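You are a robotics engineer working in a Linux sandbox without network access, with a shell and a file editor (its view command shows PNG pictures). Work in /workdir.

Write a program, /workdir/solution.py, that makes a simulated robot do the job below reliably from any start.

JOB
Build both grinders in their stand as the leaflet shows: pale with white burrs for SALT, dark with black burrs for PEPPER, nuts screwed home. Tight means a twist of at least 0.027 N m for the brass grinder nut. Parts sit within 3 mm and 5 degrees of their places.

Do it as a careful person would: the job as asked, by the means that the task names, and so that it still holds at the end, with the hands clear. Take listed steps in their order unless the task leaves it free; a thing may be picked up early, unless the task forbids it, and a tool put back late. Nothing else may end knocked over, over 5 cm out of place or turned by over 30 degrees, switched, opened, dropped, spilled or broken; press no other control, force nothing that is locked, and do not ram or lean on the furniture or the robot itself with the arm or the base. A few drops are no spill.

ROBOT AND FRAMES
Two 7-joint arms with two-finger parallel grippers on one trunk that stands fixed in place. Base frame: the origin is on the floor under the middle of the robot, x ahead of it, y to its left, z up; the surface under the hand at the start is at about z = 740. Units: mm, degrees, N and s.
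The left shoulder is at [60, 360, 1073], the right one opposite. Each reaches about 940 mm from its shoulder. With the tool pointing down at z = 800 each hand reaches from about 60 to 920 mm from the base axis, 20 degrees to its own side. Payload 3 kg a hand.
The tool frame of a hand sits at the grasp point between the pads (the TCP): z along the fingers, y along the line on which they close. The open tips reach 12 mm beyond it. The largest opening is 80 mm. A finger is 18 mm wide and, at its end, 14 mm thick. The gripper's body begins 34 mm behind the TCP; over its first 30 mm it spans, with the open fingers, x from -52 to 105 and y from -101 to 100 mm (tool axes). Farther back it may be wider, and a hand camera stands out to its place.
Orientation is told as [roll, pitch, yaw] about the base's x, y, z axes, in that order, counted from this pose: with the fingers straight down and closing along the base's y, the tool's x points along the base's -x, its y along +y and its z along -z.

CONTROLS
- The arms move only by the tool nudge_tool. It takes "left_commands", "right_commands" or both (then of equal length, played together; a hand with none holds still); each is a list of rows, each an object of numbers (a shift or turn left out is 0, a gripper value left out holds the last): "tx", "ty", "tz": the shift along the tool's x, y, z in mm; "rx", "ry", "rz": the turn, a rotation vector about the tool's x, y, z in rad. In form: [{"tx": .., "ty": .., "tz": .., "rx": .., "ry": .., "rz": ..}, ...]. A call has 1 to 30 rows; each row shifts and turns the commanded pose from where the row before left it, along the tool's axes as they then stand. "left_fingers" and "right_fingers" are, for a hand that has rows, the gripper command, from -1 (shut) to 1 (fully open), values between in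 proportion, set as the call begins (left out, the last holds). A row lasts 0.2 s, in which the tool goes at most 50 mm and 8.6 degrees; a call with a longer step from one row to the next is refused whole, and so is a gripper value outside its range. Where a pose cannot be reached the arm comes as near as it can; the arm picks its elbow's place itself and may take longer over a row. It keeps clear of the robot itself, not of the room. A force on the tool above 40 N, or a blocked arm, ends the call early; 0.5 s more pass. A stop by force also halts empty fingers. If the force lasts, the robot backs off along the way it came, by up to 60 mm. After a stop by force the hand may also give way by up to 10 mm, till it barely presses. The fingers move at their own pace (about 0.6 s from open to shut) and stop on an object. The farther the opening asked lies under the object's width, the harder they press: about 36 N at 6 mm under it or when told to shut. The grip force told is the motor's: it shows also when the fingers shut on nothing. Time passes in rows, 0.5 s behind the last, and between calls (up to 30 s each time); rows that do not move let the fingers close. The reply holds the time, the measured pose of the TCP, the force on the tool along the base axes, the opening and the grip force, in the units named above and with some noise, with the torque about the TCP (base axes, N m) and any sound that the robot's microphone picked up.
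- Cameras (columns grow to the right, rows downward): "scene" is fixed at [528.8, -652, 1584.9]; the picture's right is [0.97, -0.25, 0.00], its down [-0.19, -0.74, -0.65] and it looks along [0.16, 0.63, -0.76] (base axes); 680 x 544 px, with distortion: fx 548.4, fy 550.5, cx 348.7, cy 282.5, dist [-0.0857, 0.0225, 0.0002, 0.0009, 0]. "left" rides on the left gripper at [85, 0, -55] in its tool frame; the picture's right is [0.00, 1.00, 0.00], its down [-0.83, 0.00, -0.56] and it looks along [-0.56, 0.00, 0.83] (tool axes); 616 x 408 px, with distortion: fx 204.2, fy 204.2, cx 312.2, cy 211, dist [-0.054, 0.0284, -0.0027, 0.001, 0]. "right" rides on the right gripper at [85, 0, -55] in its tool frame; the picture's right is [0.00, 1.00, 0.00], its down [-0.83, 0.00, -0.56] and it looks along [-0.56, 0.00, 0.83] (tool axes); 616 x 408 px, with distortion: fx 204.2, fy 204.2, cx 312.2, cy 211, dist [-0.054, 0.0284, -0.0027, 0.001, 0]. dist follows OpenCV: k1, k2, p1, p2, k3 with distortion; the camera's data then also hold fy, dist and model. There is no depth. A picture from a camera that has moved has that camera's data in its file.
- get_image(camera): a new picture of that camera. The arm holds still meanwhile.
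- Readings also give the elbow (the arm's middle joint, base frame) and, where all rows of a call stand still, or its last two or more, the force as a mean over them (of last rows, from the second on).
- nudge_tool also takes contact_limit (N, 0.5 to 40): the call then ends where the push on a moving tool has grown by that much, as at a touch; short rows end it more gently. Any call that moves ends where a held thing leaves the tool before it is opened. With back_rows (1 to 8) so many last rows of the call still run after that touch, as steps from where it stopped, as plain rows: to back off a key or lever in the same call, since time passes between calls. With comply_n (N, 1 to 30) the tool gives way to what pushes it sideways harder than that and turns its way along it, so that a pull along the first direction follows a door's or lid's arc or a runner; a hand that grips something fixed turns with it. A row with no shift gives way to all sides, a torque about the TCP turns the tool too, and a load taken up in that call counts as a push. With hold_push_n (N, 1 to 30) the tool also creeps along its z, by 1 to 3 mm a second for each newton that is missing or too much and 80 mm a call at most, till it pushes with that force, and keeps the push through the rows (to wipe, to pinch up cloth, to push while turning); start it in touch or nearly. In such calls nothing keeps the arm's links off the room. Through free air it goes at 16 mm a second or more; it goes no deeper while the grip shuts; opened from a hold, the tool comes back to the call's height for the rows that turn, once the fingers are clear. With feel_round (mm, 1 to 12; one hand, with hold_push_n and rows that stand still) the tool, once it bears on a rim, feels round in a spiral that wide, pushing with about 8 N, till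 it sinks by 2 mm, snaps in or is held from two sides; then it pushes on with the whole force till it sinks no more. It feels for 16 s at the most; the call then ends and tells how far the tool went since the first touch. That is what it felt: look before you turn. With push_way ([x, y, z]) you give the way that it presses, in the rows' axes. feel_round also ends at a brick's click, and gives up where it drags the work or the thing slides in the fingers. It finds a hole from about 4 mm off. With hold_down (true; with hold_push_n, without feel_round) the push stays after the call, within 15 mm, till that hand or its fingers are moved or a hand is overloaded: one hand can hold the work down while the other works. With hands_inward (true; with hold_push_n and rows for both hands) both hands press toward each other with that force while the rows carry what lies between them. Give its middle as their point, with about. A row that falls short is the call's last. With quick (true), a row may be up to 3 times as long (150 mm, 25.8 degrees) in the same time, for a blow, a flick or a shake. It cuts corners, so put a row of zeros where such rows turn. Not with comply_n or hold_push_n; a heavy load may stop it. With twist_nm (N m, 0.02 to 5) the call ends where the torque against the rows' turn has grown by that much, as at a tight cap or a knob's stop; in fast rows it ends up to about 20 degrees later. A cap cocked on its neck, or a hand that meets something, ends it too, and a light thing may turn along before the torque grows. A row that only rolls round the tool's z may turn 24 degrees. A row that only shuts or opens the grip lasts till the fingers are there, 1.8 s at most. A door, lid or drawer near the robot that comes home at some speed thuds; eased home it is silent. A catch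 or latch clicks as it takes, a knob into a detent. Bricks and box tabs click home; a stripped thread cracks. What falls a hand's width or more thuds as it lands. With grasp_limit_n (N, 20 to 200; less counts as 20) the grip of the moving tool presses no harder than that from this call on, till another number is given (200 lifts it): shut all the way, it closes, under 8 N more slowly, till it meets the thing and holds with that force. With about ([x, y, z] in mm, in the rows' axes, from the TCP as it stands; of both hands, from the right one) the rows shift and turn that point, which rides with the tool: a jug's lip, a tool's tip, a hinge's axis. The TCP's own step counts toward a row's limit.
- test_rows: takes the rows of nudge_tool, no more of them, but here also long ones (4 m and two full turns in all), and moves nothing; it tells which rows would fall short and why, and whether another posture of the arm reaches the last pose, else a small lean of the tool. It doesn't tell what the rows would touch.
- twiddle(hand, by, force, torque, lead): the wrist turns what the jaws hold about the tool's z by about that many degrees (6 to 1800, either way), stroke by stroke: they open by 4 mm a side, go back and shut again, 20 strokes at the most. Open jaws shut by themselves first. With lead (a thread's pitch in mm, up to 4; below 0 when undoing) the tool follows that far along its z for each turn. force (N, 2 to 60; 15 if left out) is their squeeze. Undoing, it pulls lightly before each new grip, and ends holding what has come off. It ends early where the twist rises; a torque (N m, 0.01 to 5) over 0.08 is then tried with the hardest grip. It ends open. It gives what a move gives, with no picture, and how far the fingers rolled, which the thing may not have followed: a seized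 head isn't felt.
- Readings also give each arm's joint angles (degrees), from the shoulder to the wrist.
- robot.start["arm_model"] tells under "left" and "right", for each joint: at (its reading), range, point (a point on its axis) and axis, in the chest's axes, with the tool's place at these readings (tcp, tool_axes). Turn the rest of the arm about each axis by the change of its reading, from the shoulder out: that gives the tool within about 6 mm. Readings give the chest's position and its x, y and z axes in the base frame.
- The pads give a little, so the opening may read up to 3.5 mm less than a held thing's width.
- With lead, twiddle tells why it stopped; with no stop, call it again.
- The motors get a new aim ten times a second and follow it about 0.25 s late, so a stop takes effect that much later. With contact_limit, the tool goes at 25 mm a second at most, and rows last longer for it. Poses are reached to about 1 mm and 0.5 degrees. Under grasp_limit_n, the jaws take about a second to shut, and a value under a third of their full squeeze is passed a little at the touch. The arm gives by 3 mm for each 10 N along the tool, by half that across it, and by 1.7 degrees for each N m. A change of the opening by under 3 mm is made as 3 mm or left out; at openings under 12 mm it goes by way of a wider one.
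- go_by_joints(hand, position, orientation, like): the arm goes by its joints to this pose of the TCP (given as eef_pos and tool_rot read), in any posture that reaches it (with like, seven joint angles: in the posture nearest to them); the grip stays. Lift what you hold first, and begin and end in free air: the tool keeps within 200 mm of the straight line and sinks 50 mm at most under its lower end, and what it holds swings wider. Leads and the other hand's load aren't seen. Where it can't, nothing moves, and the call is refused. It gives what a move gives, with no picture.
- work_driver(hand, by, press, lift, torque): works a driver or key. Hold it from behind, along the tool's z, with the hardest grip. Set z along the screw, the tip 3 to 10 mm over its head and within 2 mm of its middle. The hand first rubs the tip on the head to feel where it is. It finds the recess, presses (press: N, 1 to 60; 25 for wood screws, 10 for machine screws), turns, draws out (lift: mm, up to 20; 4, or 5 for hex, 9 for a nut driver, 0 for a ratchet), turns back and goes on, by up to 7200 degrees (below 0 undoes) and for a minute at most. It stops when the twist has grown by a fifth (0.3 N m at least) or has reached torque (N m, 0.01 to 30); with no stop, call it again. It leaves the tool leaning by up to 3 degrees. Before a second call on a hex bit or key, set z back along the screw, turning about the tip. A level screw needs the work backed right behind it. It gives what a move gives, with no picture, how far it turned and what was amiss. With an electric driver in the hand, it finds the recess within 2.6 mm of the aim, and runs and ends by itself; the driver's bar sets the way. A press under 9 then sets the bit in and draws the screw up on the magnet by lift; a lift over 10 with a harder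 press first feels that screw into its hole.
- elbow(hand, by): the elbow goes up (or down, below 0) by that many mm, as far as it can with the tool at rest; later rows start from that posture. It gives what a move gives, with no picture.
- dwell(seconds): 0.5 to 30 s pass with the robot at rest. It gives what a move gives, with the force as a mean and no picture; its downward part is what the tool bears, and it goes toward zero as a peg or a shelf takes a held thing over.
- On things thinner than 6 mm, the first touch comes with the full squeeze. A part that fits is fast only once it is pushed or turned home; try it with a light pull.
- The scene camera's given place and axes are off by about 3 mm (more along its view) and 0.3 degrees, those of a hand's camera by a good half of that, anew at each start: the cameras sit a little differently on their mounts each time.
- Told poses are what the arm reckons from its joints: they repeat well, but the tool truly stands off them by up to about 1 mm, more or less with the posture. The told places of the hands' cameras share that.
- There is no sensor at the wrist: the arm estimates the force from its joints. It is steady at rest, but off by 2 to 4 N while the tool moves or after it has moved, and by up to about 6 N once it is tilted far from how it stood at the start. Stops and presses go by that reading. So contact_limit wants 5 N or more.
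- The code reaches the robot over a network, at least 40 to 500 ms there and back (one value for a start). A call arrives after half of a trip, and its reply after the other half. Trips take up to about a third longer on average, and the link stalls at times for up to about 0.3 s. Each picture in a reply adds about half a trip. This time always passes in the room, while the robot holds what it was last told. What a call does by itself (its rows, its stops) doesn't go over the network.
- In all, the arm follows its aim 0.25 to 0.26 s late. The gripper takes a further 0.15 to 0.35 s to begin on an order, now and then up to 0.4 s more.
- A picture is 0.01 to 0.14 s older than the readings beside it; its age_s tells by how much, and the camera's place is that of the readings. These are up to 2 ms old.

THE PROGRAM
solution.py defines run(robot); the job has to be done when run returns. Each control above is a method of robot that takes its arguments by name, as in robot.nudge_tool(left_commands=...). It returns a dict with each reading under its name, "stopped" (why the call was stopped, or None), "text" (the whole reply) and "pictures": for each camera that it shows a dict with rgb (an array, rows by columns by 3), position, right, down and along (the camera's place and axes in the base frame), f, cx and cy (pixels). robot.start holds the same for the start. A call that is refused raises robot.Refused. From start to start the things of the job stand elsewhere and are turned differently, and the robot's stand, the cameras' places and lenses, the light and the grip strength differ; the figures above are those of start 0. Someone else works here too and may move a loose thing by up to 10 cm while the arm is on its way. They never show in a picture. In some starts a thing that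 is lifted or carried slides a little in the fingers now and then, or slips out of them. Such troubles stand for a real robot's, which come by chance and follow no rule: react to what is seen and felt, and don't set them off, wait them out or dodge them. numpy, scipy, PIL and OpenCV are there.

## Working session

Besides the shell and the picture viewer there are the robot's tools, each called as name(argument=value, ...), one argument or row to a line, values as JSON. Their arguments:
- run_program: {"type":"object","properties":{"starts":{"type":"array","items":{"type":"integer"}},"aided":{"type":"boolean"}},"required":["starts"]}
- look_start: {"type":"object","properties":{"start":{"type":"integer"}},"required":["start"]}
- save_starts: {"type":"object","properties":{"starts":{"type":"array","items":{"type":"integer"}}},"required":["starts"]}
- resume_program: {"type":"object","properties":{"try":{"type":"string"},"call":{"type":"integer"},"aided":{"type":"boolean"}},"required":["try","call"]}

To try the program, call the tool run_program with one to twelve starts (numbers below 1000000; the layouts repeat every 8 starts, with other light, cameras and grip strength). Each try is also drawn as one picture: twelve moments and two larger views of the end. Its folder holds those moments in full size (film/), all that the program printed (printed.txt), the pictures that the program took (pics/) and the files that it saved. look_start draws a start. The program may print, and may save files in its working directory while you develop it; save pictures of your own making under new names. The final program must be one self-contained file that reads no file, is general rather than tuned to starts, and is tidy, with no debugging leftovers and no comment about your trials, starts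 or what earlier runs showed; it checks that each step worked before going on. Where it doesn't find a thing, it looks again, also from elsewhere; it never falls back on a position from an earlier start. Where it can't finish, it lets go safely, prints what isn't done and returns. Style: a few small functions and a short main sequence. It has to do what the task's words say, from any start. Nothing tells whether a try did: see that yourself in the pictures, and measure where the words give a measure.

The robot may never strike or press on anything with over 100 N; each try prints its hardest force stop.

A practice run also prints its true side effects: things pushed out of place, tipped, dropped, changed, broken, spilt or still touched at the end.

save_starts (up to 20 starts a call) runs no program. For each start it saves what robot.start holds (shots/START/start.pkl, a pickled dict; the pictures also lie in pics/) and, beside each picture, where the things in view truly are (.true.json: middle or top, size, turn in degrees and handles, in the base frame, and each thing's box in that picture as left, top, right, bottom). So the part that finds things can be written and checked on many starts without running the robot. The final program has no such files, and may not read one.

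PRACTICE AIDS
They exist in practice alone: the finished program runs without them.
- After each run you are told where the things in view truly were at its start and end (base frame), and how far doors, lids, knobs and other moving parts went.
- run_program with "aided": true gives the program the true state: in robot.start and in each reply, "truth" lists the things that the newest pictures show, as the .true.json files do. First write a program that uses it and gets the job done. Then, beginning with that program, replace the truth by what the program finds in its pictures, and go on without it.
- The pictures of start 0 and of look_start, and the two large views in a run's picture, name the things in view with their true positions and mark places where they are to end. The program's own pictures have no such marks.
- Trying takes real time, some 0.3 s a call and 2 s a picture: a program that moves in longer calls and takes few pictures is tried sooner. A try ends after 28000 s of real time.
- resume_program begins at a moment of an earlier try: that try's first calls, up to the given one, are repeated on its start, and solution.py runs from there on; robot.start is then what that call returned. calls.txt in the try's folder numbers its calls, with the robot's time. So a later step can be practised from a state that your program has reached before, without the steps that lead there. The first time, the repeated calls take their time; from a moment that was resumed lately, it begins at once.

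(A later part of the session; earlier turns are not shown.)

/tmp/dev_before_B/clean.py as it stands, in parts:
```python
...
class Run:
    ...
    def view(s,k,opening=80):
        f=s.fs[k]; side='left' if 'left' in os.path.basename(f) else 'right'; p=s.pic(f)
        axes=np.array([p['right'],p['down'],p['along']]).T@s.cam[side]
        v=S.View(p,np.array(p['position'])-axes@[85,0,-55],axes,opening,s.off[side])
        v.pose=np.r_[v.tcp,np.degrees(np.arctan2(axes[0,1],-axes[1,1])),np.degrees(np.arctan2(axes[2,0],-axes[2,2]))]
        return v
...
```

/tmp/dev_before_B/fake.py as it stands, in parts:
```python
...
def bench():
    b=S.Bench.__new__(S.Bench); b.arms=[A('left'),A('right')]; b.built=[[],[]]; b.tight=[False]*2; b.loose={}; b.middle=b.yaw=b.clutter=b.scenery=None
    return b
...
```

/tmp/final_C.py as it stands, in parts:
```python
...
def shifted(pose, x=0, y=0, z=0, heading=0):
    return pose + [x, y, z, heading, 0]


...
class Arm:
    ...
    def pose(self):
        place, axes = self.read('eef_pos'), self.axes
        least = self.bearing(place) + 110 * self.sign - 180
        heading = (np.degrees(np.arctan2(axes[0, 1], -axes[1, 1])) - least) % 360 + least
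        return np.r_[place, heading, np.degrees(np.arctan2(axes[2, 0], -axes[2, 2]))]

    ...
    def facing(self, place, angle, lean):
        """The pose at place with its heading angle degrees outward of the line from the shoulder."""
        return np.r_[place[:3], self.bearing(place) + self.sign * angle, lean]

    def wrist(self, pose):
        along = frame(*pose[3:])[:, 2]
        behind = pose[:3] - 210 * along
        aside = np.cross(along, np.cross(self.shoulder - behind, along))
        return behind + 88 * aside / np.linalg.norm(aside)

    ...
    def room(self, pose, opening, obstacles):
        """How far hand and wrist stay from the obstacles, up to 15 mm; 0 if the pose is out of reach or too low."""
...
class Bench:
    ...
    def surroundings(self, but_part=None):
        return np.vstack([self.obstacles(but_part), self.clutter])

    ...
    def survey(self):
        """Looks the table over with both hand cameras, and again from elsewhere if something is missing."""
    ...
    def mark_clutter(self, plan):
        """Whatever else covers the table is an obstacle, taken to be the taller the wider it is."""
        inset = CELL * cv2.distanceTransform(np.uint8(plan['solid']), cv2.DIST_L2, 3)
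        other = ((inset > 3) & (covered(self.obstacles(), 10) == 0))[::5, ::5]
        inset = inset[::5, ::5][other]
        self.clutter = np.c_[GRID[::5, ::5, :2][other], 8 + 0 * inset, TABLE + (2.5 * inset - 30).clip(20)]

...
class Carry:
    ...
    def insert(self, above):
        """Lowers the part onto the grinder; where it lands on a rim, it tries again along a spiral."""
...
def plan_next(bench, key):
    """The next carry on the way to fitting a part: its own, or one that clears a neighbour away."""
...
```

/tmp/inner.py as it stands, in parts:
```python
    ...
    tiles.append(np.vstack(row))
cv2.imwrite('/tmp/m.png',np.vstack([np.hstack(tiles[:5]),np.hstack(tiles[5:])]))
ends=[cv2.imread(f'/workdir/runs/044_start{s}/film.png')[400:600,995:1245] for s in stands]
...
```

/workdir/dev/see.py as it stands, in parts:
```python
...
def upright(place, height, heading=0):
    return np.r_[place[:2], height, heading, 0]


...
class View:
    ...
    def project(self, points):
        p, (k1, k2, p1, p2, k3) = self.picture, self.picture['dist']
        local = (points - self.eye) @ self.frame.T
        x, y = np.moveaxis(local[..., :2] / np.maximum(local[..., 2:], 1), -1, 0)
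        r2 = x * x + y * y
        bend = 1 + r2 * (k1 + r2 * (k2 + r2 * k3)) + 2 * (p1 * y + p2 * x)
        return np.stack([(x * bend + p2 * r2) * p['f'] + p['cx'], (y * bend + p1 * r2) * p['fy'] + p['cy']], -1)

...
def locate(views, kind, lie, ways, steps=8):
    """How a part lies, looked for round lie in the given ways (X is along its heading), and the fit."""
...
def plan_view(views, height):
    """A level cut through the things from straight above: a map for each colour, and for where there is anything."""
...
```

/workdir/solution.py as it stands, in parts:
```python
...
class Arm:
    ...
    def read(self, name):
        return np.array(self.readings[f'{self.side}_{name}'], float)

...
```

run_program(
  starts=[66,67,68,69,70,71,72,73,74,75],
)

```text
start 66: the program ran to its end; ended at 1248 s after 643 calls; force stops 0; side effects: none; picture: runs/045_start66/film.png
truly, at the start (base frame, mm): grinder stand middle [770.0, -1.0, 751.0], turned -118.0 degrees; grinder foot middle [627.0, 104.0, 751.0], turned -116.0 degrees; white burr shaft middle [852.0, -321.0, 818.0], turned -96.0 degrees; white burr ring middle [672.0, 284.0, 749.0], turned -64.0 degrees; grinder spring middle [806.0, 140.0, 751.0], turned -116.0 degrees; pale grinder body middle [916.0, 318.0, 785.0], turned -74.0 degrees; pale grinder crown middle [747.0, 248.0, 759.0], turned -95.0 degrees; grinder foot middle [641.0, -180.0, 751.0], turned -54.0 degrees; black burr shaft middle [860.0, -251.0, 818.0], turned -96.0 degrees; black burr ring middle [715.0, -317.0, 749.0], turned -88.0 degrees; grinder spring middle [774.0, -176.0, 751.0], turned -123.0 degrees; dark grinder body middle [882.0, 238.0, 785.0], turned -97.0 degrees; dark grinder crown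 middle [751.0, -239.0, 759.0], turned -77.0 degrees; brass grinder nut middle [684.0, 372.0, 748.0], turned -53.0 degrees; brass grinder nut middle [627.0, -342.0, 748.0], turned -121.0 degrees; shaft block middle [856.0, -286.0, 749.0], turned -96.0 degrees
truly, at the end (base frame, mm): grinder stand middle [770.0, -1.0, 751.0], turned -118.0 degrees; grinder foot middle [794.0, 44.0, 765.0], turned -111.0 degrees; pale grinder body middle [795.0, 44.0, 815.0], turned -112.0 degrees; pale grinder crown middle [795.0, 44.0, 872.0], turned -76.0 degrees; grinder foot middle [747.0, -45.0, 765.0], turned -42.0 degrees; black burr shaft middle [747.0, -45.0, 831.0], turned -67.0 degrees; dark grinder body middle [747.0, -44.0, 815.0], turned -128.0 degrees; dark grinder crown middle [747.0, -44.0, 872.0], turned -62.0 degrees; brass grinder nut middle [794.0, 44.0, 901.0], turned -82.0 degrees; brass grinder nut middle [746.0, -44.0, 901.0], turned -104.0 degrees; drying rack arm middle [761.0, 528.0, 760.0], turned -90.0 degrees; pizza box lid flap middle [780.0, -592.0, 741.0], turned to 0.0 degrees (shut 90.0, open 0.0); shaft block middle [856.0, -285.0, 749.0], turned -96.0 degrees; dowel rest middle [765.0, 640.0, 750.0], turned -90.0 degrees; pizza box left lid wing middle [672.0, -701.0, 741.0], turned to 0.0 degrees (shut 90.0, open 0.0); pizza box lid middle [780.0, -704.0, 741.0], turned to 0.0 degrees (shut 90.0, open 0.0)
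truly, parts that move: pizza box lid flap turns from 90 (shut) to 0 (open) degrees: 0 at the start, 0 to 0 on the way, 0 at the end; pizza box left lid wing turns from 90 (shut) to 0 (open) degrees: 0 at the start, 0 to 0 on the way, 0 at the end; pizza box lid turns from 90 (shut) to 0 (open) degrees: 0 at the start, 0 to 0 on the way, 0 at the end
SALT: built
PEPPER: built

start 67: the program ran to its end; ended at 1137 s after 680 calls; force stops 0; side effects: none; picture: runs/045_start67/film.png
truly, at the start (base frame, mm): grinder stand middle [751.0, -5.0, 751.0], turned -72.0 degrees; grinder foot middle [624.0, 141.0, 751.0], turned -111.0 degrees; white burr shaft middle [899.0, -243.0, 818.0], turned -93.0 degrees; white burr ring middle [716.0, 292.0, 749.0], turned -110.0 degrees; grinder spring middle [682.0, 160.0, 751.0], turned -93.0 degrees; pale grinder body middle [941.0, 270.0, 785.0], turned -58.0 degrees; pale grinder crown middle [844.0, 216.0, 759.0], turned -83.0 degrees; grinder foot middle [628.0, -90.0, 751.0], turned -111.0 degrees; black burr shaft middle [903.0, -173.0, 818.0], turned -93.0 degrees; black burr ring middle [696.0, -254.0, 749.0], turned -89.0 degrees; grinder spring middle [719.0, -210.0, 751.0], turned -71.0 degrees; dark grinder body middle [892.0, 137.0, 785.0], turned -107.0 degrees; dark grinder crown middle [801.0, -259.0, 759.0], turned -85.0 degrees; brass grinder nut middle [686.0, 368.0, 748.0], turned -111.0 degrees; brass grinder nut middle [737.0, -390.0, 748.0], turned -79.0 degrees; shaft block middle [901.0, -208.0, 749.0], turned -93.0 degrees
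truly, at the end (base frame, mm): grinder stand middle [752.0, -5.0, 751.0], turned -72.0 degrees; grinder foot middle [736.0, 43.0, 765.0], turned -115.0 degrees; white burr shaft middle [736.0, 43.0, 830.0], turned -60.0 degrees; white burr ring middle [736.0, 43.0, 779.0], turned -130.0 degrees; grinder spring middle [737.0, 44.0, 796.0], turned -91.0 degrees; pale grinder body middle [961.0, 211.0, 785.0], turned -58.0 degrees; pale grinder crown middle [844.0, 216.0, 759.0], turned -83.0 degrees; grinder foot middle [766.0, -52.0, 765.0], turned -103.0 degrees; black burr shaft middle [766.0, -53.0, 830.0], turned -59.0 degrees; dark grinder body middle [766.0, -52.0, 815.0], turned -61.0 degrees; dark grinder crown middle [801.0, -259.0, 759.0], turned -85.0 degrees; brass grinder nut middle [686.0, 368.0, 748.0], turned -111.0 degrees; brass grinder nut middle [737.0, -390.0, 748.0], turned -79.0 degrees; drying rack arm middle [761.0, 528.0, 760.0], turned -90.0 degrees; drying rack arm middle [761.0, 573.0, 760.0], turned -90.0 degrees; drying rack arm middle [761.0, 618.0, 760.0], turned -90.0 degrees
truly, parts that move: pizza box lid flap turns from 90 (shut) to 0 (open) degrees: 0 at the start, 0 to 0 on the way, 0 at the end
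The foot for SALT: it sits askew
The body for SALT: a part has been moved
The body for SALT: no hand gets at it
The body for SALT: no hand gets at it
The body for SALT: no hand gets at it
The body for SALT: no hand gets at it
The body for SALT: no hand gets at it
The body for SALT: no hand gets at it
The body for SALT: no hand gets at it
The body for SALT: no hand gets at it
The body for SALT: no hand gets at it
Stopped: the body for SALT could not be fitted
SALT: body not fitted, crown not fitted, nut not fitted, nut not tight
PEPPER: crown not fitted, nut not fitted, nut not tight

start 68: the program ran to its end; ended at 1392 s after 678 calls; force stops 0; side effects: none; picture: runs/045_start68/film.png
truly, at the start (base frame, mm): grinder stand middle [796.0, -44.0, 751.0], turned -113.0 degrees; grinder foot middle [697.0, 143.0, 751.0], turned -89.0 degrees; white burr shaft middle [864.0, -289.0, 818.0], turned -91.0 degrees; white burr ring middle [633.0, 185.0, 749.0], turned -94.0 degrees; grinder spring middle [670.0, 88.0, 751.0], turned -66.0 degrees; pale grinder body middle [945.0, 263.0, 785.0], turned -91.0 degrees; pale grinder crown middle [748.0, 289.0, 759.0], turned -101.0 degrees; grinder foot middle [654.0, -128.0, 751.0], turned -99.0 degrees; black burr shaft middle [865.0, -219.0, 818.0], turned -91.0 degrees; black burr ring middle [643.0, -224.0, 749.0], turned -97.0 degrees; grinder spring middle [684.0, -192.0, 751.0], turned -88.0 degrees; dark grinder body middle [855.0, 249.0, 785.0], turned -78.0 degrees; dark grinder crown middle [742.0, -258.0, 759.0], turned -68.0 degrees; brass grinder nut middle [792.0, 399.0, 748.0], turned -122.0 degrees; brass grinder nut middle [640.0, -280.0, 748.0], turned -94.0 degrees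; shaft block middle [865.0, -254.0, 749.0], turned -91.0 degrees
truly, at the end (base frame, mm): grinder stand middle [796.0, -44.0, 751.0], turned -113.0 degrees; grinder foot middle [815.0, 2.0, 765.0], turned -124.0 degrees; pale grinder body middle [815.0, 1.0, 815.0], turned -122.0 degrees; pale grinder crown middle [815.0, 1.0, 872.0], turned -137.0 degrees; grinder foot middle [777.0, -89.0, 765.0], turned -69.0 degrees; black burr shaft middle [777.0, -89.0, 830.0], turned -60.0 degrees; dark grinder body middle [777.0, -89.0, 815.0], turned -86.0 degrees; dark grinder crown middle [777.0, -89.0, 872.0], turned -56.0 degrees; brass grinder nut middle [815.0, 1.0, 901.0], turned -156.0 degrees; brass grinder nut middle [777.0, -89.0, 901.0], turned -81.0 degrees; drying rack arm middle [761.0, 528.0, 760.0], turned -90.0 degrees; drying rack arm middle [761.0, 573.0, 760.0], turned -90.0 degrees; drying rack arm middle [761.0, 618.0, 760.0], turned -90.0 degrees; pizza box lid flap middle [780.0, -592.0, 741.0], turned to 0.0 degrees (shut 90.0, open 0.0); drying rack arm middle [761.0, 663.0, 760.0], turned -90.0 degrees; dowel rest middle [765.0, 640.0, 750.0], turned -90.0 degrees
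truly, parts that move: pizza box lid flap turns from 90 (shut) to 0 (open) degrees: 0 at the start, 0 to 0 on the way, 0 at the end
SALT: built
PEPPER: built

start 69: the program ran to its end; ended at 1112 s after 615 calls; force stops 0; side effects: none; picture: runs/045_start69/film.png
truly, at the start (base frame, mm): grinder stand middle [751.0, -7.0, 751.0], turned -69.0 degrees; grinder foot middle [638.0, 165.0, 751.0], turned -82.0 degrees; white burr shaft middle [882.0, -197.0, 818.0], turned -94.0 degrees; white burr ring middle [620.0, 236.0, 749.0], turned -115.0 degrees; grinder spring middle [793.0, 160.0, 751.0], turned -57.0 degrees; pale grinder body middle [861.0, 341.0, 785.0], turned -113.0 degrees; pale grinder crown middle [763.0, 289.0, 759.0], turned -73.0 degrees; grinder foot middle [624.0, -183.0, 751.0], turned -105.0 degrees; black burr shaft middle [887.0, -127.0, 818.0], turned -94.0 degrees; black burr ring middle [800.0, -182.0, 749.0], turned -104.0 degrees; grinder spring middle [718.0, -186.0, 751.0], turned -82.0 degrees; dark grinder body middle [859.0, 238.0, 785.0], turned -100.0 degrees; dark grinder crown middle [762.0, -290.0, 759.0], turned -97.0 degrees; brass grinder nut middle [725.0, 222.0, 748.0], turned -81.0 degrees; brass grinder nut middle [799.0, -387.0, 748.0], turned -89.0 degrees; drying rack arm middle [761.0, 528.0, 760.0], turned -90.0 degrees
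truly, at the end (base frame, mm): grinder stand middle [751.0, -7.0, 751.0], turned -69.0 degrees; grinder foot middle [733.0, 41.0, 765.0], turned -79.0 degrees; pale grinder body middle [733.0, 41.0, 815.0], turned -137.0 degrees; pale grinder crown middle [733.0, 41.0, 872.0], turned -101.0 degrees; grinder foot middle [769.0, -53.0, 765.0], turned -92.0 degrees; black burr shaft middle [769.0, -53.0, 830.0], turned -61.0 degrees; dark grinder body middle [769.0, -54.0, 815.0], turned -82.0 degrees; dark grinder crown middle [769.0, -53.0, 872.0], turned -57.0 degrees; brass grinder nut middle [733.0, 41.0, 901.0], turned -104.0 degrees; pizza box lid flap middle [780.0, -592.0, 741.0], turned to 0.0 degrees (shut 90.0, open 0.0); pizza box left lid wing middle [672.0, -701.0, 741.0], turned to 0.0 degrees (shut 90.0, open 0.0); pizza box lid middle [780.0, -704.0, 741.0], turned to 0.0 degrees (shut 90.0, open 0.0)
truly, parts that move: pizza box lid flap turns from 90 (shut) to 0 (open) degrees: 0 at the start, 0 to 0 on the way, 0 at the end; pizza box left lid wing turns from 90 (shut) to 0 (open) degrees: 0 at the start, 0 to 0 on the way, 0 at the end; pizza box lid turns from 90 (shut) to 0 (open) degrees: 0 at the start, 0 to 0 on the way, 0 at the end
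SALT: built
PEPPER: built

start 70: the program ran to its end; ended at 1501 s after 757 calls; force stops 0; side effects: none; picture: runs/045_start70/film.png
truly, at the start (base frame, mm): grinder stand middle [800.0, -47.0, 751.0], turned -96.0 degrees; grinder foot middle [682.0, 97.0, 751.0], turned -61.0 degrees; white burr shaft middle [898.0, -236.0, 818.0], turned -90.0 degrees; white burr ring middle [621.0, 222.0, 749.0], turned -87.0 degrees; grinder spring middle [776.0, 208.0, 751.0], turned -70.0 degrees; pale grinder body middle [887.0, 310.0, 785.0], turned -85.0 degrees; pale grinder crown middle [694.0, 192.0, 759.0], turned -97.0 degrees; grinder foot middle [651.0, -43.0, 751.0], turned -122.0 degrees; black burr shaft middle [899.0, -166.0, 818.0], turned -90.0 degrees; black burr ring middle [600.0, -201.0, 749.0], turned -93.0 degrees; grinder spring middle [730.0, -221.0, 751.0], turned -98.0 degrees; dark grinder body middle [837.0, 167.0, 785.0], turned -104.0 degrees; dark grinder crown middle [684.0, -278.0, 759.0], turned -105.0 degrees; brass grinder nut middle [643.0, 359.0, 748.0], turned -91.0 degrees; brass grinder nut middle [787.0, -398.0, 748.0], turned -126.0 degrees
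truly, at the end (base frame, mm): grinder stand middle [800.0, -47.0, 751.0], turned -96.0 degrees; grinder foot middle [806.0, 3.0, 765.0], turned -112.0 degrees; pale grinder body middle [807.0, 3.0, 815.0], turned -114.0 degrees; pale grinder crown middle [806.0, 3.0, 872.0], turned -109.0 degrees; grinder foot middle [796.0, -96.0, 765.0], turned -128.0 degrees; black burr shaft middle [796.0, -97.0, 830.0], turned -93.0 degrees; dark grinder body middle [796.0, -97.0, 815.0], turned -80.0 degrees; dark grinder crown middle [796.0, -97.0, 872.0], turned -90.0 degrees; brass grinder nut middle [807.0, 3.0, 901.0], turned -124.0 degrees; brass grinder nut middle [796.0, -97.0, 901.0], turned -108.0 degrees; drying rack arm middle [761.0, 528.0, 760.0], turned -90.0 degrees; drying rack arm middle [761.0, 573.0, 760.0], turned -90.0 degrees; drying rack arm middle [761.0, 618.0, 760.0], turned -90.0 degrees; pizza box lid flap middle [780.0, -592.0, 741.0], turned to 0.0 degrees (shut 90.0, open 0.0); drying rack arm middle [761.0, 663.0, 760.0], turned -90.0 degrees; dowel rest middle [765.0, 640.0, 750.0], turned -90.0 degrees
truly, parts that move: pizza box lid flap turns from 90 (shut) to 0 (open) degrees: 0 at the start, 0 to 0 on the way, 0 at the end
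The crown for SALT: it slipped out of the left hand
SALT: built
PEPPER: built

start 71: the program ran to its end; ended at 1254 s after 618 calls; force stops 0; side effects: none; picture: runs/045_start71/film.png
truly, at the start (base frame, mm): grinder stand middle [790.0, -44.0, 751.0], turned -77.0 degrees; grinder foot middle [630.0, 120.0, 751.0], turned -88.0 degrees; white burr shaft middle [889.0, -323.0, 818.0], turned -72.0 degrees; white burr ring middle [690.0, 238.0, 749.0], turned -98.0 degrees; grinder spring middle [818.0, 222.0, 751.0], turned -63.0 degrees; pale grinder body middle [854.0, 316.0, 785.0], turned -95.0 degrees; pale grinder crown middle [772.0, 286.0, 759.0], turned -116.0 degrees; grinder foot middle [641.0, -142.0, 751.0], turned -78.0 degrees; black burr shaft middle [867.0, -257.0, 818.0], turned -72.0 degrees; black burr ring middle [684.0, -215.0, 749.0], turned -123.0 degrees; grinder spring middle [800.0, -206.0, 751.0], turned -69.0 degrees; dark grinder body middle [890.0, 216.0, 785.0], turned -102.0 degrees; dark grinder crown middle [778.0, -263.0, 759.0], turned -84.0 degrees; brass grinder nut middle [660.0, 312.0, 748.0], turned -126.0 degrees; brass grinder nut middle [625.0, -257.0, 748.0], turned -96.0 degrees; drying rack arm middle [761.0, 528.0, 760.0], turned -90.0 degrees
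truly, at the end (base frame, mm): grinder stand middle [790.0, -44.0, 751.0], turned -77.0 degrees; grinder foot middle [780.0, 5.0, 765.0], turned -88.0 degrees; pale grinder body middle [780.0, 5.0, 815.0], turned -117.0 degrees; pale grinder crown middle [780.0, 5.0, 872.0], turned -132.0 degrees; grinder foot middle [801.0, -92.0, 765.0], turned -48.0 degrees; black burr shaft middle [801.0, -92.0, 830.0], turned -58.0 degrees; dark grinder body middle [801.0, -92.0, 815.0], turned -115.0 degrees; dark grinder crown middle [801.0, -92.0, 872.0], turned -54.0 degrees; brass grinder nut middle [780.0, 5.0, 901.0], turned -152.0 degrees; brass grinder nut middle [801.0, -92.0, 901.0], turned -88.0 degrees; drying rack arm middle [761.0, 528.0, 760.0], turned -90.0 degrees; drying rack arm middle [761.0, 573.0, 760.0], turned -90.0 degrees; pizza box lid flap middle [780.0, -592.0, 741.0], turned to 0.0 degrees (shut 90.0, open 0.0); dowel rest middle [765.0, 640.0, 750.0], turned -90.0 degrees; shaft block middle [878.0, -290.0, 749.0], turned -72.0 degrees; pizza box left lid wing middle [672.0, -701.0, 741.0], turned to 0.0 degrees (shut 90.0, open 0.0)
truly, parts that move: pizza box lid flap turns from 90 (shut) to 0 (open) degrees: 0 at the start, 0 to 0 on the way, 0 at the end; pizza box left lid wing turns from 90 (shut) to 0 (open) degrees: 0 at the start, 0 to 0 on the way, 0 at the end
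SALT: built
PEPPER: built

start 72: the program ran to its end; ended at 1351 s after 682 calls; force stops 0; side effects: none; picture: runs/045_start72/film.png
truly, at the start (base frame, mm): grinder stand middle [774.0, -31.0, 751.0], turned -74.0 degrees; grinder foot middle [640.0, 118.0, 751.0], turned -84.0 degrees; white burr shaft middle [861.0, -310.0, 818.0], turned -86.0 degrees; white burr ring middle [654.0, 252.0, 749.0], turned -58.0 degrees; grinder spring middle [829.0, 127.0, 751.0], turned -107.0 degrees; pale grinder body middle [895.0, 302.0, 785.0], turned -94.0 degrees; pale grinder crown middle [784.0, 278.0, 759.0], turned -73.0 degrees; grinder foot middle [646.0, -42.0, 751.0], turned -58.0 degrees; black burr shaft middle [856.0, -240.0, 818.0], turned -86.0 degrees; black burr ring middle [632.0, -233.0, 749.0], turned -67.0 degrees; grinder spring middle [809.0, -176.0, 751.0], turned -97.0 degrees; dark grinder body middle [813.0, 193.0, 785.0], turned -80.0 degrees; dark grinder crown middle [707.0, -288.0, 759.0], turned -72.0 degrees; brass grinder nut middle [886.0, 370.0, 748.0], turned -130.0 degrees; brass grinder nut middle [752.0, -381.0, 748.0], turned -68.0 degrees; shaft block middle [858.0, -275.0, 749.0], turned -86.0 degrees
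truly, at the end (base frame, mm): grinder stand middle [774.0, -31.0, 751.0], turned -74.0 degrees; grinder foot middle [760.0, 17.0, 765.0], turned -159.0 degrees; pale grinder body middle [760.0, 17.0, 815.0], turned -116.0 degrees; pale grinder crown middle [760.0, 17.0, 872.0], turned -99.0 degrees; grinder foot middle [788.0, -78.0, 765.0], turned -50.0 degrees; black burr shaft middle [788.0, -78.0, 830.0], turned -32.0 degrees; dark grinder body middle [788.0, -78.0, 815.0], turned -39.0 degrees; dark grinder crown middle [787.0, -78.0, 872.0], turned -31.0 degrees; brass grinder nut middle [760.0, 17.0, 901.0], turned -174.0 degrees; brass grinder nut middle [788.0, -78.0, 901.0], turned -41.0 degrees; drying rack arm middle [761.0, 528.0, 760.0], turned -90.0 degrees; drying rack arm middle [761.0, 573.0, 760.0], turned -90.0 degrees; drying rack arm middle [761.0, 618.0, 760.0], turned -90.0 degrees; pizza box lid flap middle [780.0, -592.0, 741.0], turned to 0.0 degrees (shut 90.0, open 0.0); drying rack arm middle [761.0, 663.0, 760.0], turned -90.0 degrees; shaft block middle [858.0, -275.0, 749.0], turned -86.0 degrees
truly, parts that move: pizza box lid flap turns from 90 (shut) to 0 (open) degrees: 0 at the start, 0 to 0 on the way, 0 at the end
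The foot for SALT: a part has been moved
SALT: built
PEPPER: built

start 73: the program ran to its end; ended at 1494 s after 794 calls; force stops 0; side effects: none; picture: runs/045_start73/film.png
truly, at the start (base frame, mm): grinder stand middle [758.0, -1.0, 751.0], turned -119.0 degrees; grinder foot middle [665.0, 177.0, 751.0], turned -83.0 degrees; white burr shaft middle [857.0, -280.0, 818.0], turned -94.0 degrees; white burr ring middle [681.0, 271.0, 749.0], turned -91.0 degrees; grinder spring middle [812.0, 178.0, 751.0], turned -104.0 degrees; pale grinder body middle [902.0, 324.0, 785.0], turned -79.0 degrees; pale grinder crown middle [746.0, 245.0, 759.0], turned -105.0 degrees; grinder foot middle [626.0, -187.0, 751.0], turned -103.0 degrees; black burr shaft middle [862.0, -210.0, 818.0], turned -94.0 degrees; black burr ring middle [693.0, -197.0, 749.0], turned -88.0 degrees; grinder spring middle [775.0, -185.0, 751.0], turned -58.0 degrees; dark grinder body middle [880.0, 205.0, 785.0], turned -113.0 degrees; dark grinder crown middle [726.0, -281.0, 759.0], turned -54.0 degrees; brass grinder nut middle [634.0, 282.0, 748.0], turned -66.0 degrees; brass grinder nut middle [675.0, -378.0, 748.0], turned -61.0 degrees; shaft block middle [859.0, -245.0, 749.0], turned -94.0 degrees
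truly, at the end (base frame, mm): grinder stand middle [758.0, -1.0, 751.0], turned -119.0 degrees; grinder foot middle [783.0, 43.0, 765.0], turned -81.0 degrees; pale grinder body middle [784.0, 43.0, 815.0], turned -121.0 degrees; pale grinder crown middle [784.0, 42.0, 872.0], turned -97.0 degrees; grinder foot middle [734.0, -44.0, 765.0], turned -87.0 degrees; black burr shaft middle [734.0, -44.0, 830.0], turned -42.0 degrees; dark grinder body middle [734.0, -44.0, 815.0], turned -134.0 degrees; dark grinder crown middle [734.0, -43.0, 872.0], turned -37.0 degrees; brass grinder nut middle [783.0, 42.0, 901.0], turned -92.0 degrees; brass grinder nut middle [734.0, -44.0, 901.0], turned -34.0 degrees; drying rack arm middle [761.0, 528.0, 760.0], turned -90.0 degrees; drying rack arm middle [761.0, 573.0, 760.0], turned -90.0 degrees; pizza box lid flap middle [780.0, -592.0, 741.0], turned to 0.0 degrees (shut 90.0, open 0.0); dowel rest middle [765.0, 640.0, 750.0], turned -90.0 degrees; shaft block middle [859.0, -245.0, 749.0], turned -94.0 degrees; pizza box left lid wing middle [673.0, -700.0, 741.0], turned to 0.0 degrees (shut 90.0, open 0.0)
truly, parts that move: pizza box lid flap turns from 90 (shut) to 0 (open) degrees: 0 at the start, 0 to 0 on the way, 0 at the end; pizza box left lid wing turns from 90 (shut) to 0 (open) degrees: 0 at the start, 0 to 0 on the way, 0 at the end
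The foot for PEPPER: it sits askew
The crown for SALT: it does not go onto the square
SALT: built
PEPPER: built

start 74: the program ran to its end; ended at 1254 s after 623 calls; force stops 0; side effects: none; picture: runs/045_start74/film.png
truly, at the start (base frame, mm): grinder stand middle [770.0, -1.0, 751.0], turned -118.0 degrees; grinder foot middle [627.0, 104.0, 751.0], turned -116.0 degrees; white burr shaft middle [852.0, -321.0, 818.0], turned -96.0 degrees; white burr ring middle [672.0, 284.0, 749.0], turned -64.0 degrees; grinder spring middle [806.0, 140.0, 751.0], turned -116.0 degrees; pale grinder body middle [916.0, 318.0, 785.0], turned -74.0 degrees; pale grinder crown middle [747.0, 248.0, 759.0], turned -95.0 degrees; grinder foot middle [641.0, -180.0, 751.0], turned -54.0 degrees; black burr shaft middle [860.0, -251.0, 818.0], turned -96.0 degrees; black burr ring middle [715.0, -317.0, 749.0], turned -88.0 degrees; grinder spring middle [774.0, -176.0, 751.0], turned -123.0 degrees; dark grinder body middle [882.0, 238.0, 785.0], turned -97.0 degrees; dark grinder crown middle [751.0, -239.0, 759.0], turned -77.0 degrees; brass grinder nut middle [684.0, 372.0, 748.0], turned -53.0 degrees; brass grinder nut middle [627.0, -342.0, 748.0], turned -121.0 degrees
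truly, at the end (base frame, mm): grinder stand middle [770.0, -1.0, 751.0], turned -118.0 degrees; grinder foot middle [793.0, 44.0, 765.0], turned -115.0 degrees; pale grinder body middle [793.0, 44.0, 815.0], turned -104.0 degrees; pale grinder crown middle [794.0, 44.0, 872.0], turned -75.0 degrees; grinder foot middle [747.0, -46.0, 765.0], turned -46.0 degrees; black burr shaft middle [747.0, -46.0, 830.0], turned -65.0 degrees; dark grinder body middle [748.0, -46.0, 815.0], turned -129.0 degrees; dark grinder crown middle [747.0, -46.0, 872.0], turned -61.0 degrees; brass grinder nut middle [793.0, 44.0, 901.0], turned -85.0 degrees; brass grinder nut middle [747.0, -46.0, 901.0], turned -98.0 degrees; drying rack arm middle [761.0, 528.0, 760.0], turned -90.0 degrees; drying rack arm middle [761.0, 573.0, 760.0], turned -90.0 degrees; drying rack arm middle [761.0, 618.0, 760.0], turned -90.0 degrees; pizza box lid flap middle [780.0, -592.0, 741.0], turned to 0.0 degrees (shut 90.0, open 0.0); shaft block middle [856.0, -286.0, 749.0], turned -96.0 degrees; dowel rest middle [765.0, 640.0, 750.0], turned -90.0 degrees
truly, parts that move: pizza box lid flap turns from 90 (shut) to 0 (open) degrees: 0 at the start, 0 to 0 on the way, 0 at the end
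SALT: built
PEPPER: built

start 75: the program ran to its end; ended at 1399 s after 661 calls; force stops 0; side effects: none; picture: runs/045_start75/film.png
truly, at the start (base frame, mm): grinder stand middle [751.0, -5.0, 751.0], turned -72.0 degrees; grinder foot middle [624.0, 141.0, 751.0], turned -111.0 degrees; white burr shaft middle [899.0, -243.0, 818.0], turned -93.0 degrees; white burr ring middle [716.0, 292.0, 749.0], turned -110.0 degrees; grinder spring middle [682.0, 160.0, 751.0], turned -93.0 degrees; pale grinder body middle [941.0, 270.0, 785.0], turned -58.0 degrees; pale grinder crown middle [844.0, 216.0, 759.0], turned -83.0 degrees; grinder foot middle [628.0, -90.0, 751.0], turned -111.0 degrees; black burr shaft middle [903.0, -173.0, 818.0], turned -93.0 degrees; black burr ring middle [696.0, -254.0, 749.0], turned -89.0 degrees; grinder spring middle [719.0, -210.0, 751.0], turned -71.0 degrees; dark grinder body middle [892.0, 137.0, 785.0], turned -107.0 degrees; dark grinder crown middle [801.0, -259.0, 759.0], turned -85.0 degrees; brass grinder nut middle [686.0, 368.0, 748.0], turned -111.0 degrees; brass grinder nut middle [737.0, -390.0, 748.0], turned -79.0 degrees; drying rack arm middle [761.0, 528.0, 760.0], turned -90.0 degrees
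truly, at the end (base frame, mm): grinder stand middle [751.0, -5.0, 751.0], turned -72.0 degrees; grinder foot middle [736.0, 43.0, 765.0], turned -116.0 degrees; pale grinder body middle [736.0, 44.0, 815.0], turned -78.0 degrees; pale grinder crown middle [736.0, 44.0, 872.0], turned -98.0 degrees; grinder foot middle [766.0, -53.0, 765.0], turned -92.0 degrees; black burr shaft middle [766.0, -53.0, 830.0], turned -53.0 degrees; dark grinder body middle [765.0, -53.0, 815.0], turned -62.0 degrees; dark grinder crown middle [766.0, -53.0, 872.0], turned -48.0 degrees; brass grinder nut middle [736.0, 44.0, 901.0], turned -145.0 degrees; brass grinder nut middle [766.0, -53.0, 901.0], turned -59.0 degrees; drying rack arm middle [761.0, 528.0, 760.0], turned -90.0 degrees; drying rack arm middle [761.0, 573.0, 760.0], turned -90.0 degrees; drying rack arm middle [761.0, 618.0, 760.0], turned -90.0 degrees; pizza box lid flap middle [780.0, -592.0, 741.0], turned to 0.0 degrees (shut 90.0, open 0.0); drying rack arm middle [761.0, 663.0, 760.0], turned -90.0 degrees; dowel rest middle [765.0, 640.0, 750.0], turned -90.0 degrees
truly, parts that move: pizza box lid flap turns from 90 (shut) to 0 (open) degrees: 0 at the start, 0 to 0 on the way, 0 at the end
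The foot for PEPPER: a part has been moved
SALT: built
PEPPER: built
```

```bash
cd /workdir && cat > /tmp/v69.py <<'E'
import sys; sys.path.insert(0,'/workdir/dev')
from clean import *
tiles=[]
for s in (66,68,69,70,71,72,73,74,75):
    R=Run(f'045_start{s}'); ks=[k for k in range(len(R.fs)) if 'scene' not in R.fs[k] and abs(R.view(k).tcp[2]-911)<4 and k>len(R.fs)-40 and R.view(k).pose[4]<21 and np.hypot(R.view(k).tcp[0]-780,R.view(k).tcp[1]+20)<100]
    out=[]
    for k in ks:
        v=R.view(k,34); lie,q=S.locate([v],'nut',S.upright(v.tcp,894.5),[3*S.X,3*S.Y,5*S.Z],4); out.append(f'{os.path.basename(R.fs[k])[:5]} z {lie[2]:.1f} q {q:.2f}')
        if s==69: tiles.append(cv2.resize(cv2.getRectSubPix(v.picture['rgb'][...,::-1].copy(),(200,200),tuple(map(float,v.project(lie[:3])))),(400,400),interpolation=cv2.INTER_CUBIC))
    print(s,out)
R=Run('045_start67'); k=min(range(len(R.fs)-12,len(R.fs)),key=lambda k:np.linalg.norm(R.view(k).eye[:2]-(961,211)))
low=[cv2.resize(R.view(k).picture['rgb'][...,::-1],(800,530)),cv2.resize(cv2.imread('/workdir/runs/045_start67/film.png')[600:,20:620],(800,530))]
cv2.imwrite('/tmp/m.png',np.vstack([np.hstack(tiles[:4]),np.hstack(low)]))
E
python /tmp/v69.py
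```

```text
66 ['550_l z 899.8 q 0.47', '588_l z 895.4 q 0.45', '654_r z 899.4 q 0.59', '691_r z 894.9 q 0.61']
68 ['527_l z 899.6 q 0.46', '630_l z 894.8 q 0.49', '692_r z 899.3 q 0.54', '729_r z 895.3 q 0.55']
69 ['522_l z 899.6 q 0.48', '561_l z 894.7 q 0.48', '625_r z 898.6 q 0.50', '662_r z 894.8 q 0.50']
70 ['604_l z 899.5 q 0.49', '708_l z 895.4 q 0.51', '773_r z 899.4 q 0.51', '810_r z 894.6 q 0.50']
71 ['526_l z 899.7 q 0.52', '564_l z 895.1 q 0.48', '629_r z 898.1 q 0.51', '666_r z 893.5 q 0.54']
72 ['589_l z 899.6 q 0.46', '628_l z 895.6 q 0.44', '692_r z 898.7 q 0.56', '729_r z 895.1 q 0.59']
73 ['710_l z 899.8 q 0.49', '747_l z 895.8 q 0.48', '809_r z 898.3 q 0.56', '845_r z 894.5 q 0.56']
74 ['530_l z 898.7 q 0.45', '569_l z 894.6 q 0.45', '635_r z 898.5 q 0.54', '672_r z 894.4 q 0.54']
75 ['575_l z 898.9 q 0.50', '613_l z 894.5 q 0.46', '673_r z 898.3 q 0.49', '710_r z 894.6 q 0.52']
```

View /tmp/m.png

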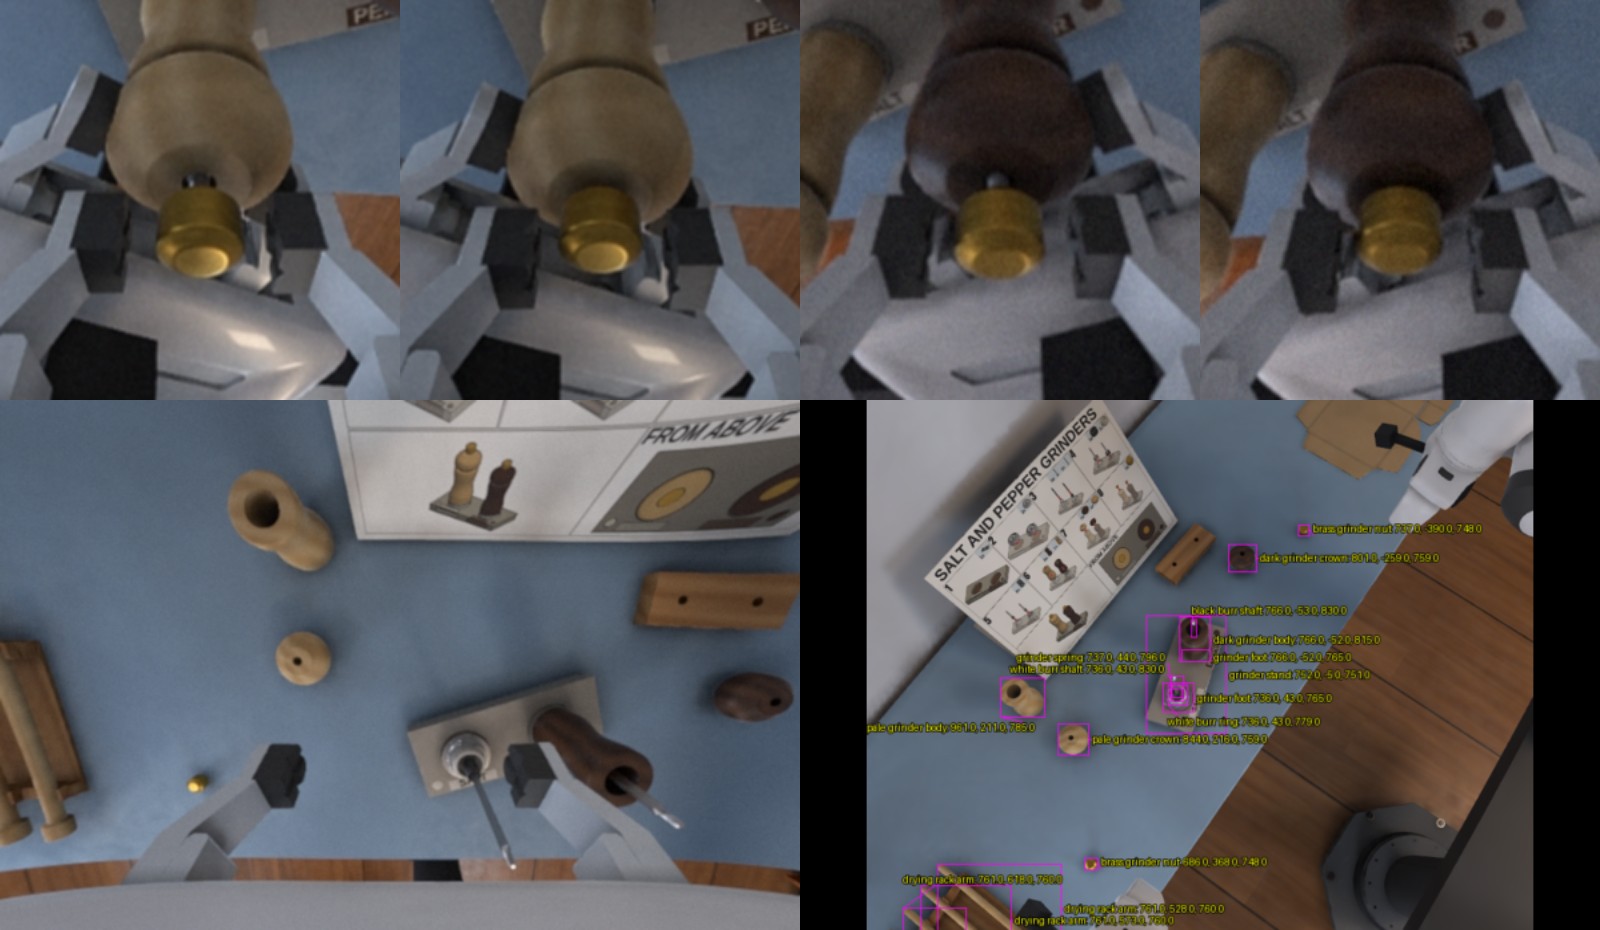

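```bash
cd /workdir && cat dev/fake.py && cat > /tmp/p67.py <<'E'
import sys; sys.path.insert(0,'/workdir/dev')
from fake import *
import clean,pickle
R=clean.Run('045_start67'); n0=len([f for f in R.fs if os.path.basename(f).startswith('000_')])
b=bench(); b.overview=lambda *a:[R.view(k) for k in range(n0,n0+12)]; b.survey()
for kind in ('foot','shaft','ring','spring'):
    for i in (0,1): del b.loose[kind,i]; b.built[i].append(kind)
del b.loose['body',1]; b.built[1].append('body')
b.loose['body',0]=S.upright((961,211),740)
N=len(R.fs); ks=[k for k in range(N) if 'scene' not in R.fs[k] and abs(R.view(k).pose[4]-22)<1.2 and R.view(k).pose[2]>945][-12:]
b.mark_clutter(S.plan_view([R.view(k) for k in ks],18))
pickle.dump((b.loose,b.built,b.clutter,b.middle,b.yaw),open('/tmp/b67.pkl','wb'))
key=('body',0); lie=b.loose[key]; arm=b.arms[0]; obs=b.surroundings(key)
c=b.clutter; print('clutter near',c[np.hypot(c[:,0]-961,c[:,1]-211)<110].round().astype(int).tolist()[:40])
for lean in (45,50,55,60,65):
    above=70+12*np.cos(np.radians(lean))+9*np.sin(np.radians(lean))
    print(lean,[(a,round(np.linalg.norm(arm.wrist(p)-arm.shoulder)),round(float(arm.room(p,66,obs)),1)) for a in (-20,-10,0,10,20,30) for p in [arm.facing(S.shifted(lie,z=above),a,lean)]],'high',round(np.linalg.norm(arm.wrist(arm.facing(S.upright(lie,1000),0,lean))-arm.shoulder)))
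print(S.plan_next(b,key))
E
python /tmp/p67.py; tail -32 runs/045_start67/calls.txt | awk '{printf "%s ", $0} END{print ""}' | cut -c1-900; grep -c test_rows runs/045_start67/calls.txt
```

```text
import sys,time; sys.path.insert(0,'/workdir/dev'); sys.path.insert(0,'/workdir')
from ds import *
import solution as S
S.say=lambda *a:None
class A(S.Arm):
    def __init__(s,side): s.side=side; s.sign=1 if side=='left' else -1; s.shoulder=np.array([60,360*s.sign,1073])
    def reaches(s,p): return s.spans(*p)
    def park(s): pass
def bench():
    b=S.Bench.__new__(S.Bench); b.arms=[A('left'),A('right')]; b.built=[[],[]]; b.tight=[False]*2; b.loose={}; b.middle=b.yaw=b.clutter=b.scenery=None
    return b
def sview(e):
    p=pic(e); return S.View(p,np.array(p['position'])-e['axes']@MOUNT[e['side']],e['axes'],e['width'],e['off'])
clutter near [[970, 110, 8, 760], [970, 120, 8, 760], [970, 130, 8, 760], [970, 140, 8, 760], [970, 150, 8, 760], [980, 110, 8, 763], [980, 120, 8, 763], [980, 130, 8, 763], [980, 140, 8, 763], [980, 150, 8, 760], [980, 160, 8, 760], [990, 110, 8, 786], [990, 120, 8, 786], [990, 130, 8, 786], [990, 140, 8, 771], [990, 150, 8, 760], [990, 160, 8, 760], [1000, 110, 8, 810], [1000, 120, 8, 810], [1000, 130, 8, 800], [1000, 140, 8, 776], [1000, 150, 8, 760], [1000, 160, 8, 760], [1010, 120, 8, 827], [1010, 130, 8, 803], [1010, 140, 8, 779], [1010, 150, 8, 760], [1010, 160, 8, 760], [1020, 120, 8, 829], [1020, 130, 8, 806], [1020, 140, 8, 782], [1020, 150, 8, 760], [1020, 160, 8, 760], [1030, 130, 8, 806], [1030, 140, 8, 782], [1030, 150, 8, 760], [1030, 160, 8, 760], [1040, 140, 8, 782], [1040, 150, 8, 760], [1040, 160, 8, 760]]
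45 [(-20, 725, 0.0), (-10, 722, 0.0), (0, 721, 0.0), (10, 722, 0.0), (20, 725, 0.0), (30, 731, 0.0)] high 703
50 [(-20, 721, 0.0), (-10, 719, 0.0), (0, 719, 0.0), (10, 719, 0.0), (20, 721, 0.0), (30, 727, 0.0)] high 696
55 [(-20, 720, 0.0), (-10, 719, 0.0), (0, 719, 0.0), (10, 719, 0.0), (20, 720, 0.0), (30, 724, 0.0)] high 691
60 [(-20, 719, 0.0), (-10, 720, 0.0), (0, 722, 0.0), (10, 720, 0.0), (20, 719, 0.0), (30, 722, 0.0)] high 689
65 [(-20, 719, 0.0), (-10, 723, 0.0), (0, 727, 0.0), (10, 723, 0.0), (20, 719, 0.0), (30, 721, 0.0)] high 689
None
649 1064.1 s nudge_tool 650 1064.3 s get_image 651 1082.9 s nudge_tool 652 1084.3 s nudge_tool 653 1088.5 s nudge_tool 654 1088.8 s get_image 655 1090.7 s nudge_tool 656 1090.9 s get_image 657 1092.8 s nudge_tool 658 1093.0 s get_image 659 1095.7 s nudge_tool 660 1095.9 s get_image 661 1097.8 s nudge_tool 662 1098.1 s get_image 663 1100.0 s nudge_tool 664 1100.3 s get_image 665 1101.8 s nudge_tool 666 1103.2 s nudge_tool 667 1106.0 s nudge_tool 668 1106.2 s get_image 669 1108.3 s nudge_tool 670 1108.5 s get_image 671 1110.4 s nudge_tool 672 1110.7 s get_image 673 1113.3 s nudge_tool 674 1113.6 s get_image 675 1115.4 s nudge_tool 676 1115.7 s get_image 677 1117.5 s nudge_tool 678 1117.8 s get_image 679 1135.4 s nudge_tool 680 1136.7 s nudge_tool 
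24
```

```bash
cd /workdir && cmp solution.py runs/045_start66/solution.py && echo "solution.py is the tried version" && python - <<'E'
s=open('/tmp/inner.py').read()
a=s.index('stands='); b=s.index('tiles=[]')
s=s[:a]+"stands={66:(770,-1,-118),68:(796,-44,-113),69:(751,-7,-69),70:(800,-47,-96),71:(790,-44,-77),72:(774,-31,-74),73:(758,-1,-119),74:(770,-1,-118),75:(751,-5,-72)}\n"+s[b:s.index('ends=')]
s=s.replace('044_','045_').replace('np.hstack(tiles[5:])','np.hstack(tiles[5:]+[0*tiles[0]])')
open('/tmp/inner2.py','w').write(s)
E
python /tmp/inner2.py
```

```text
solution.py is the tried version
```

View /tmp/m.png

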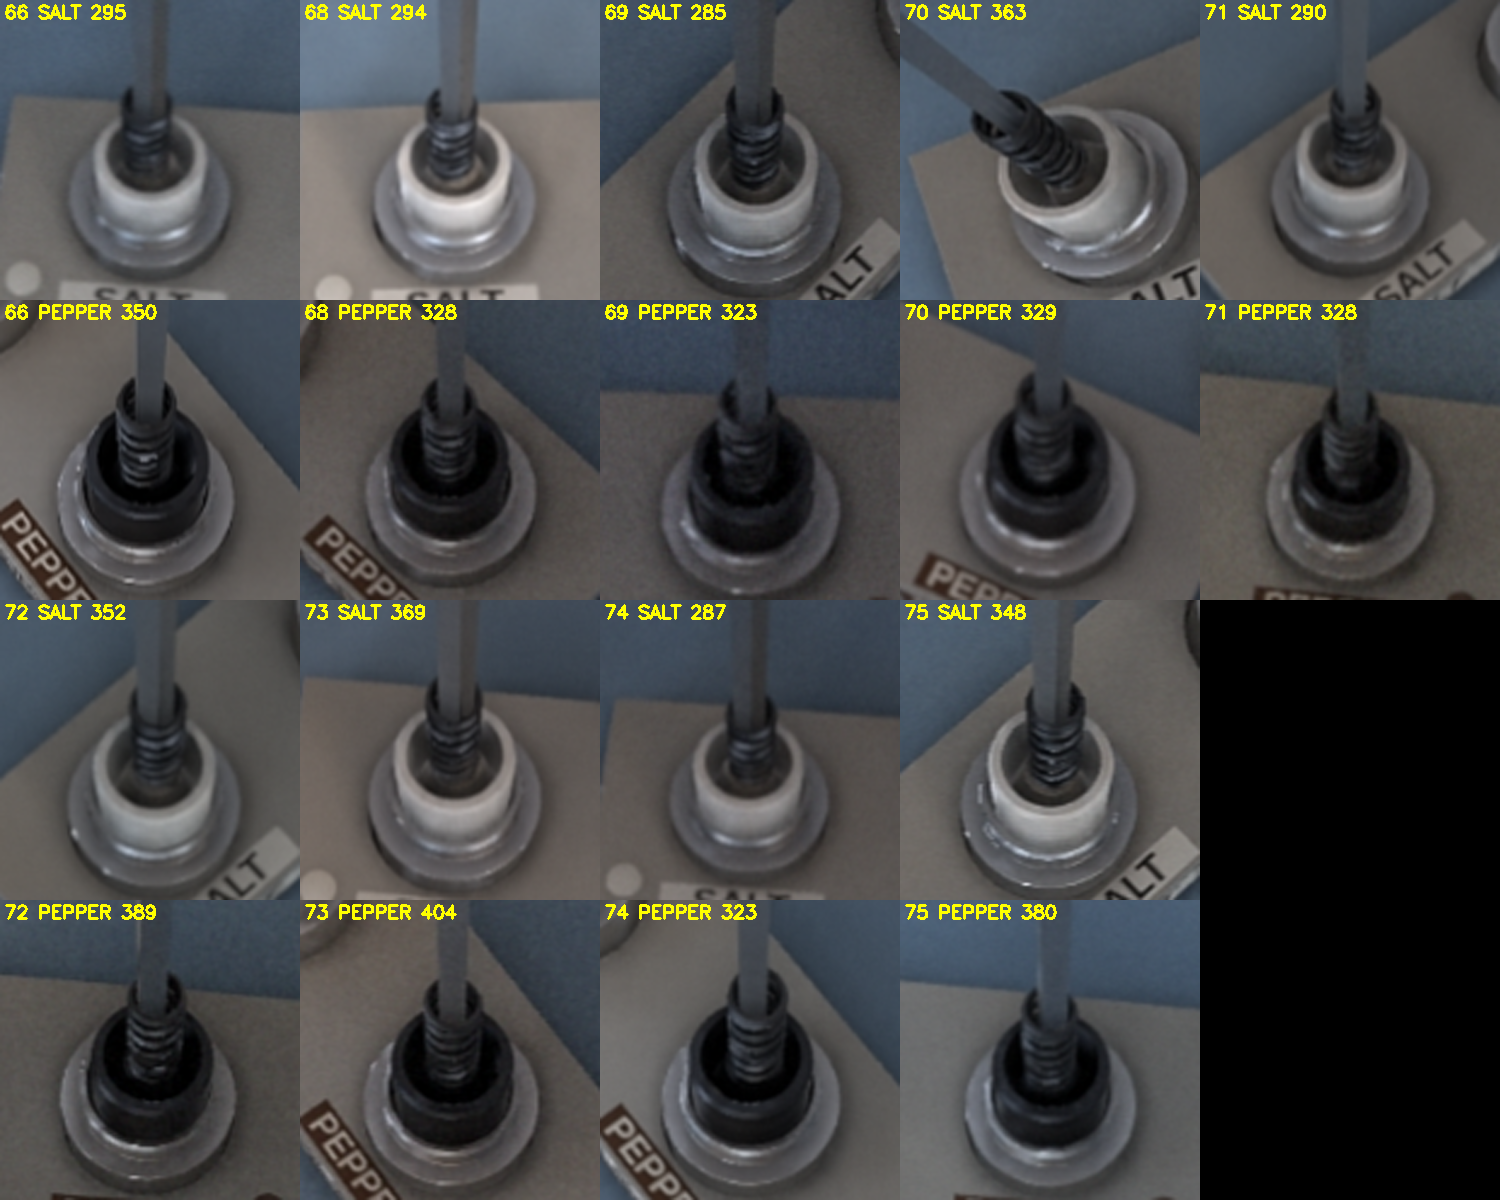

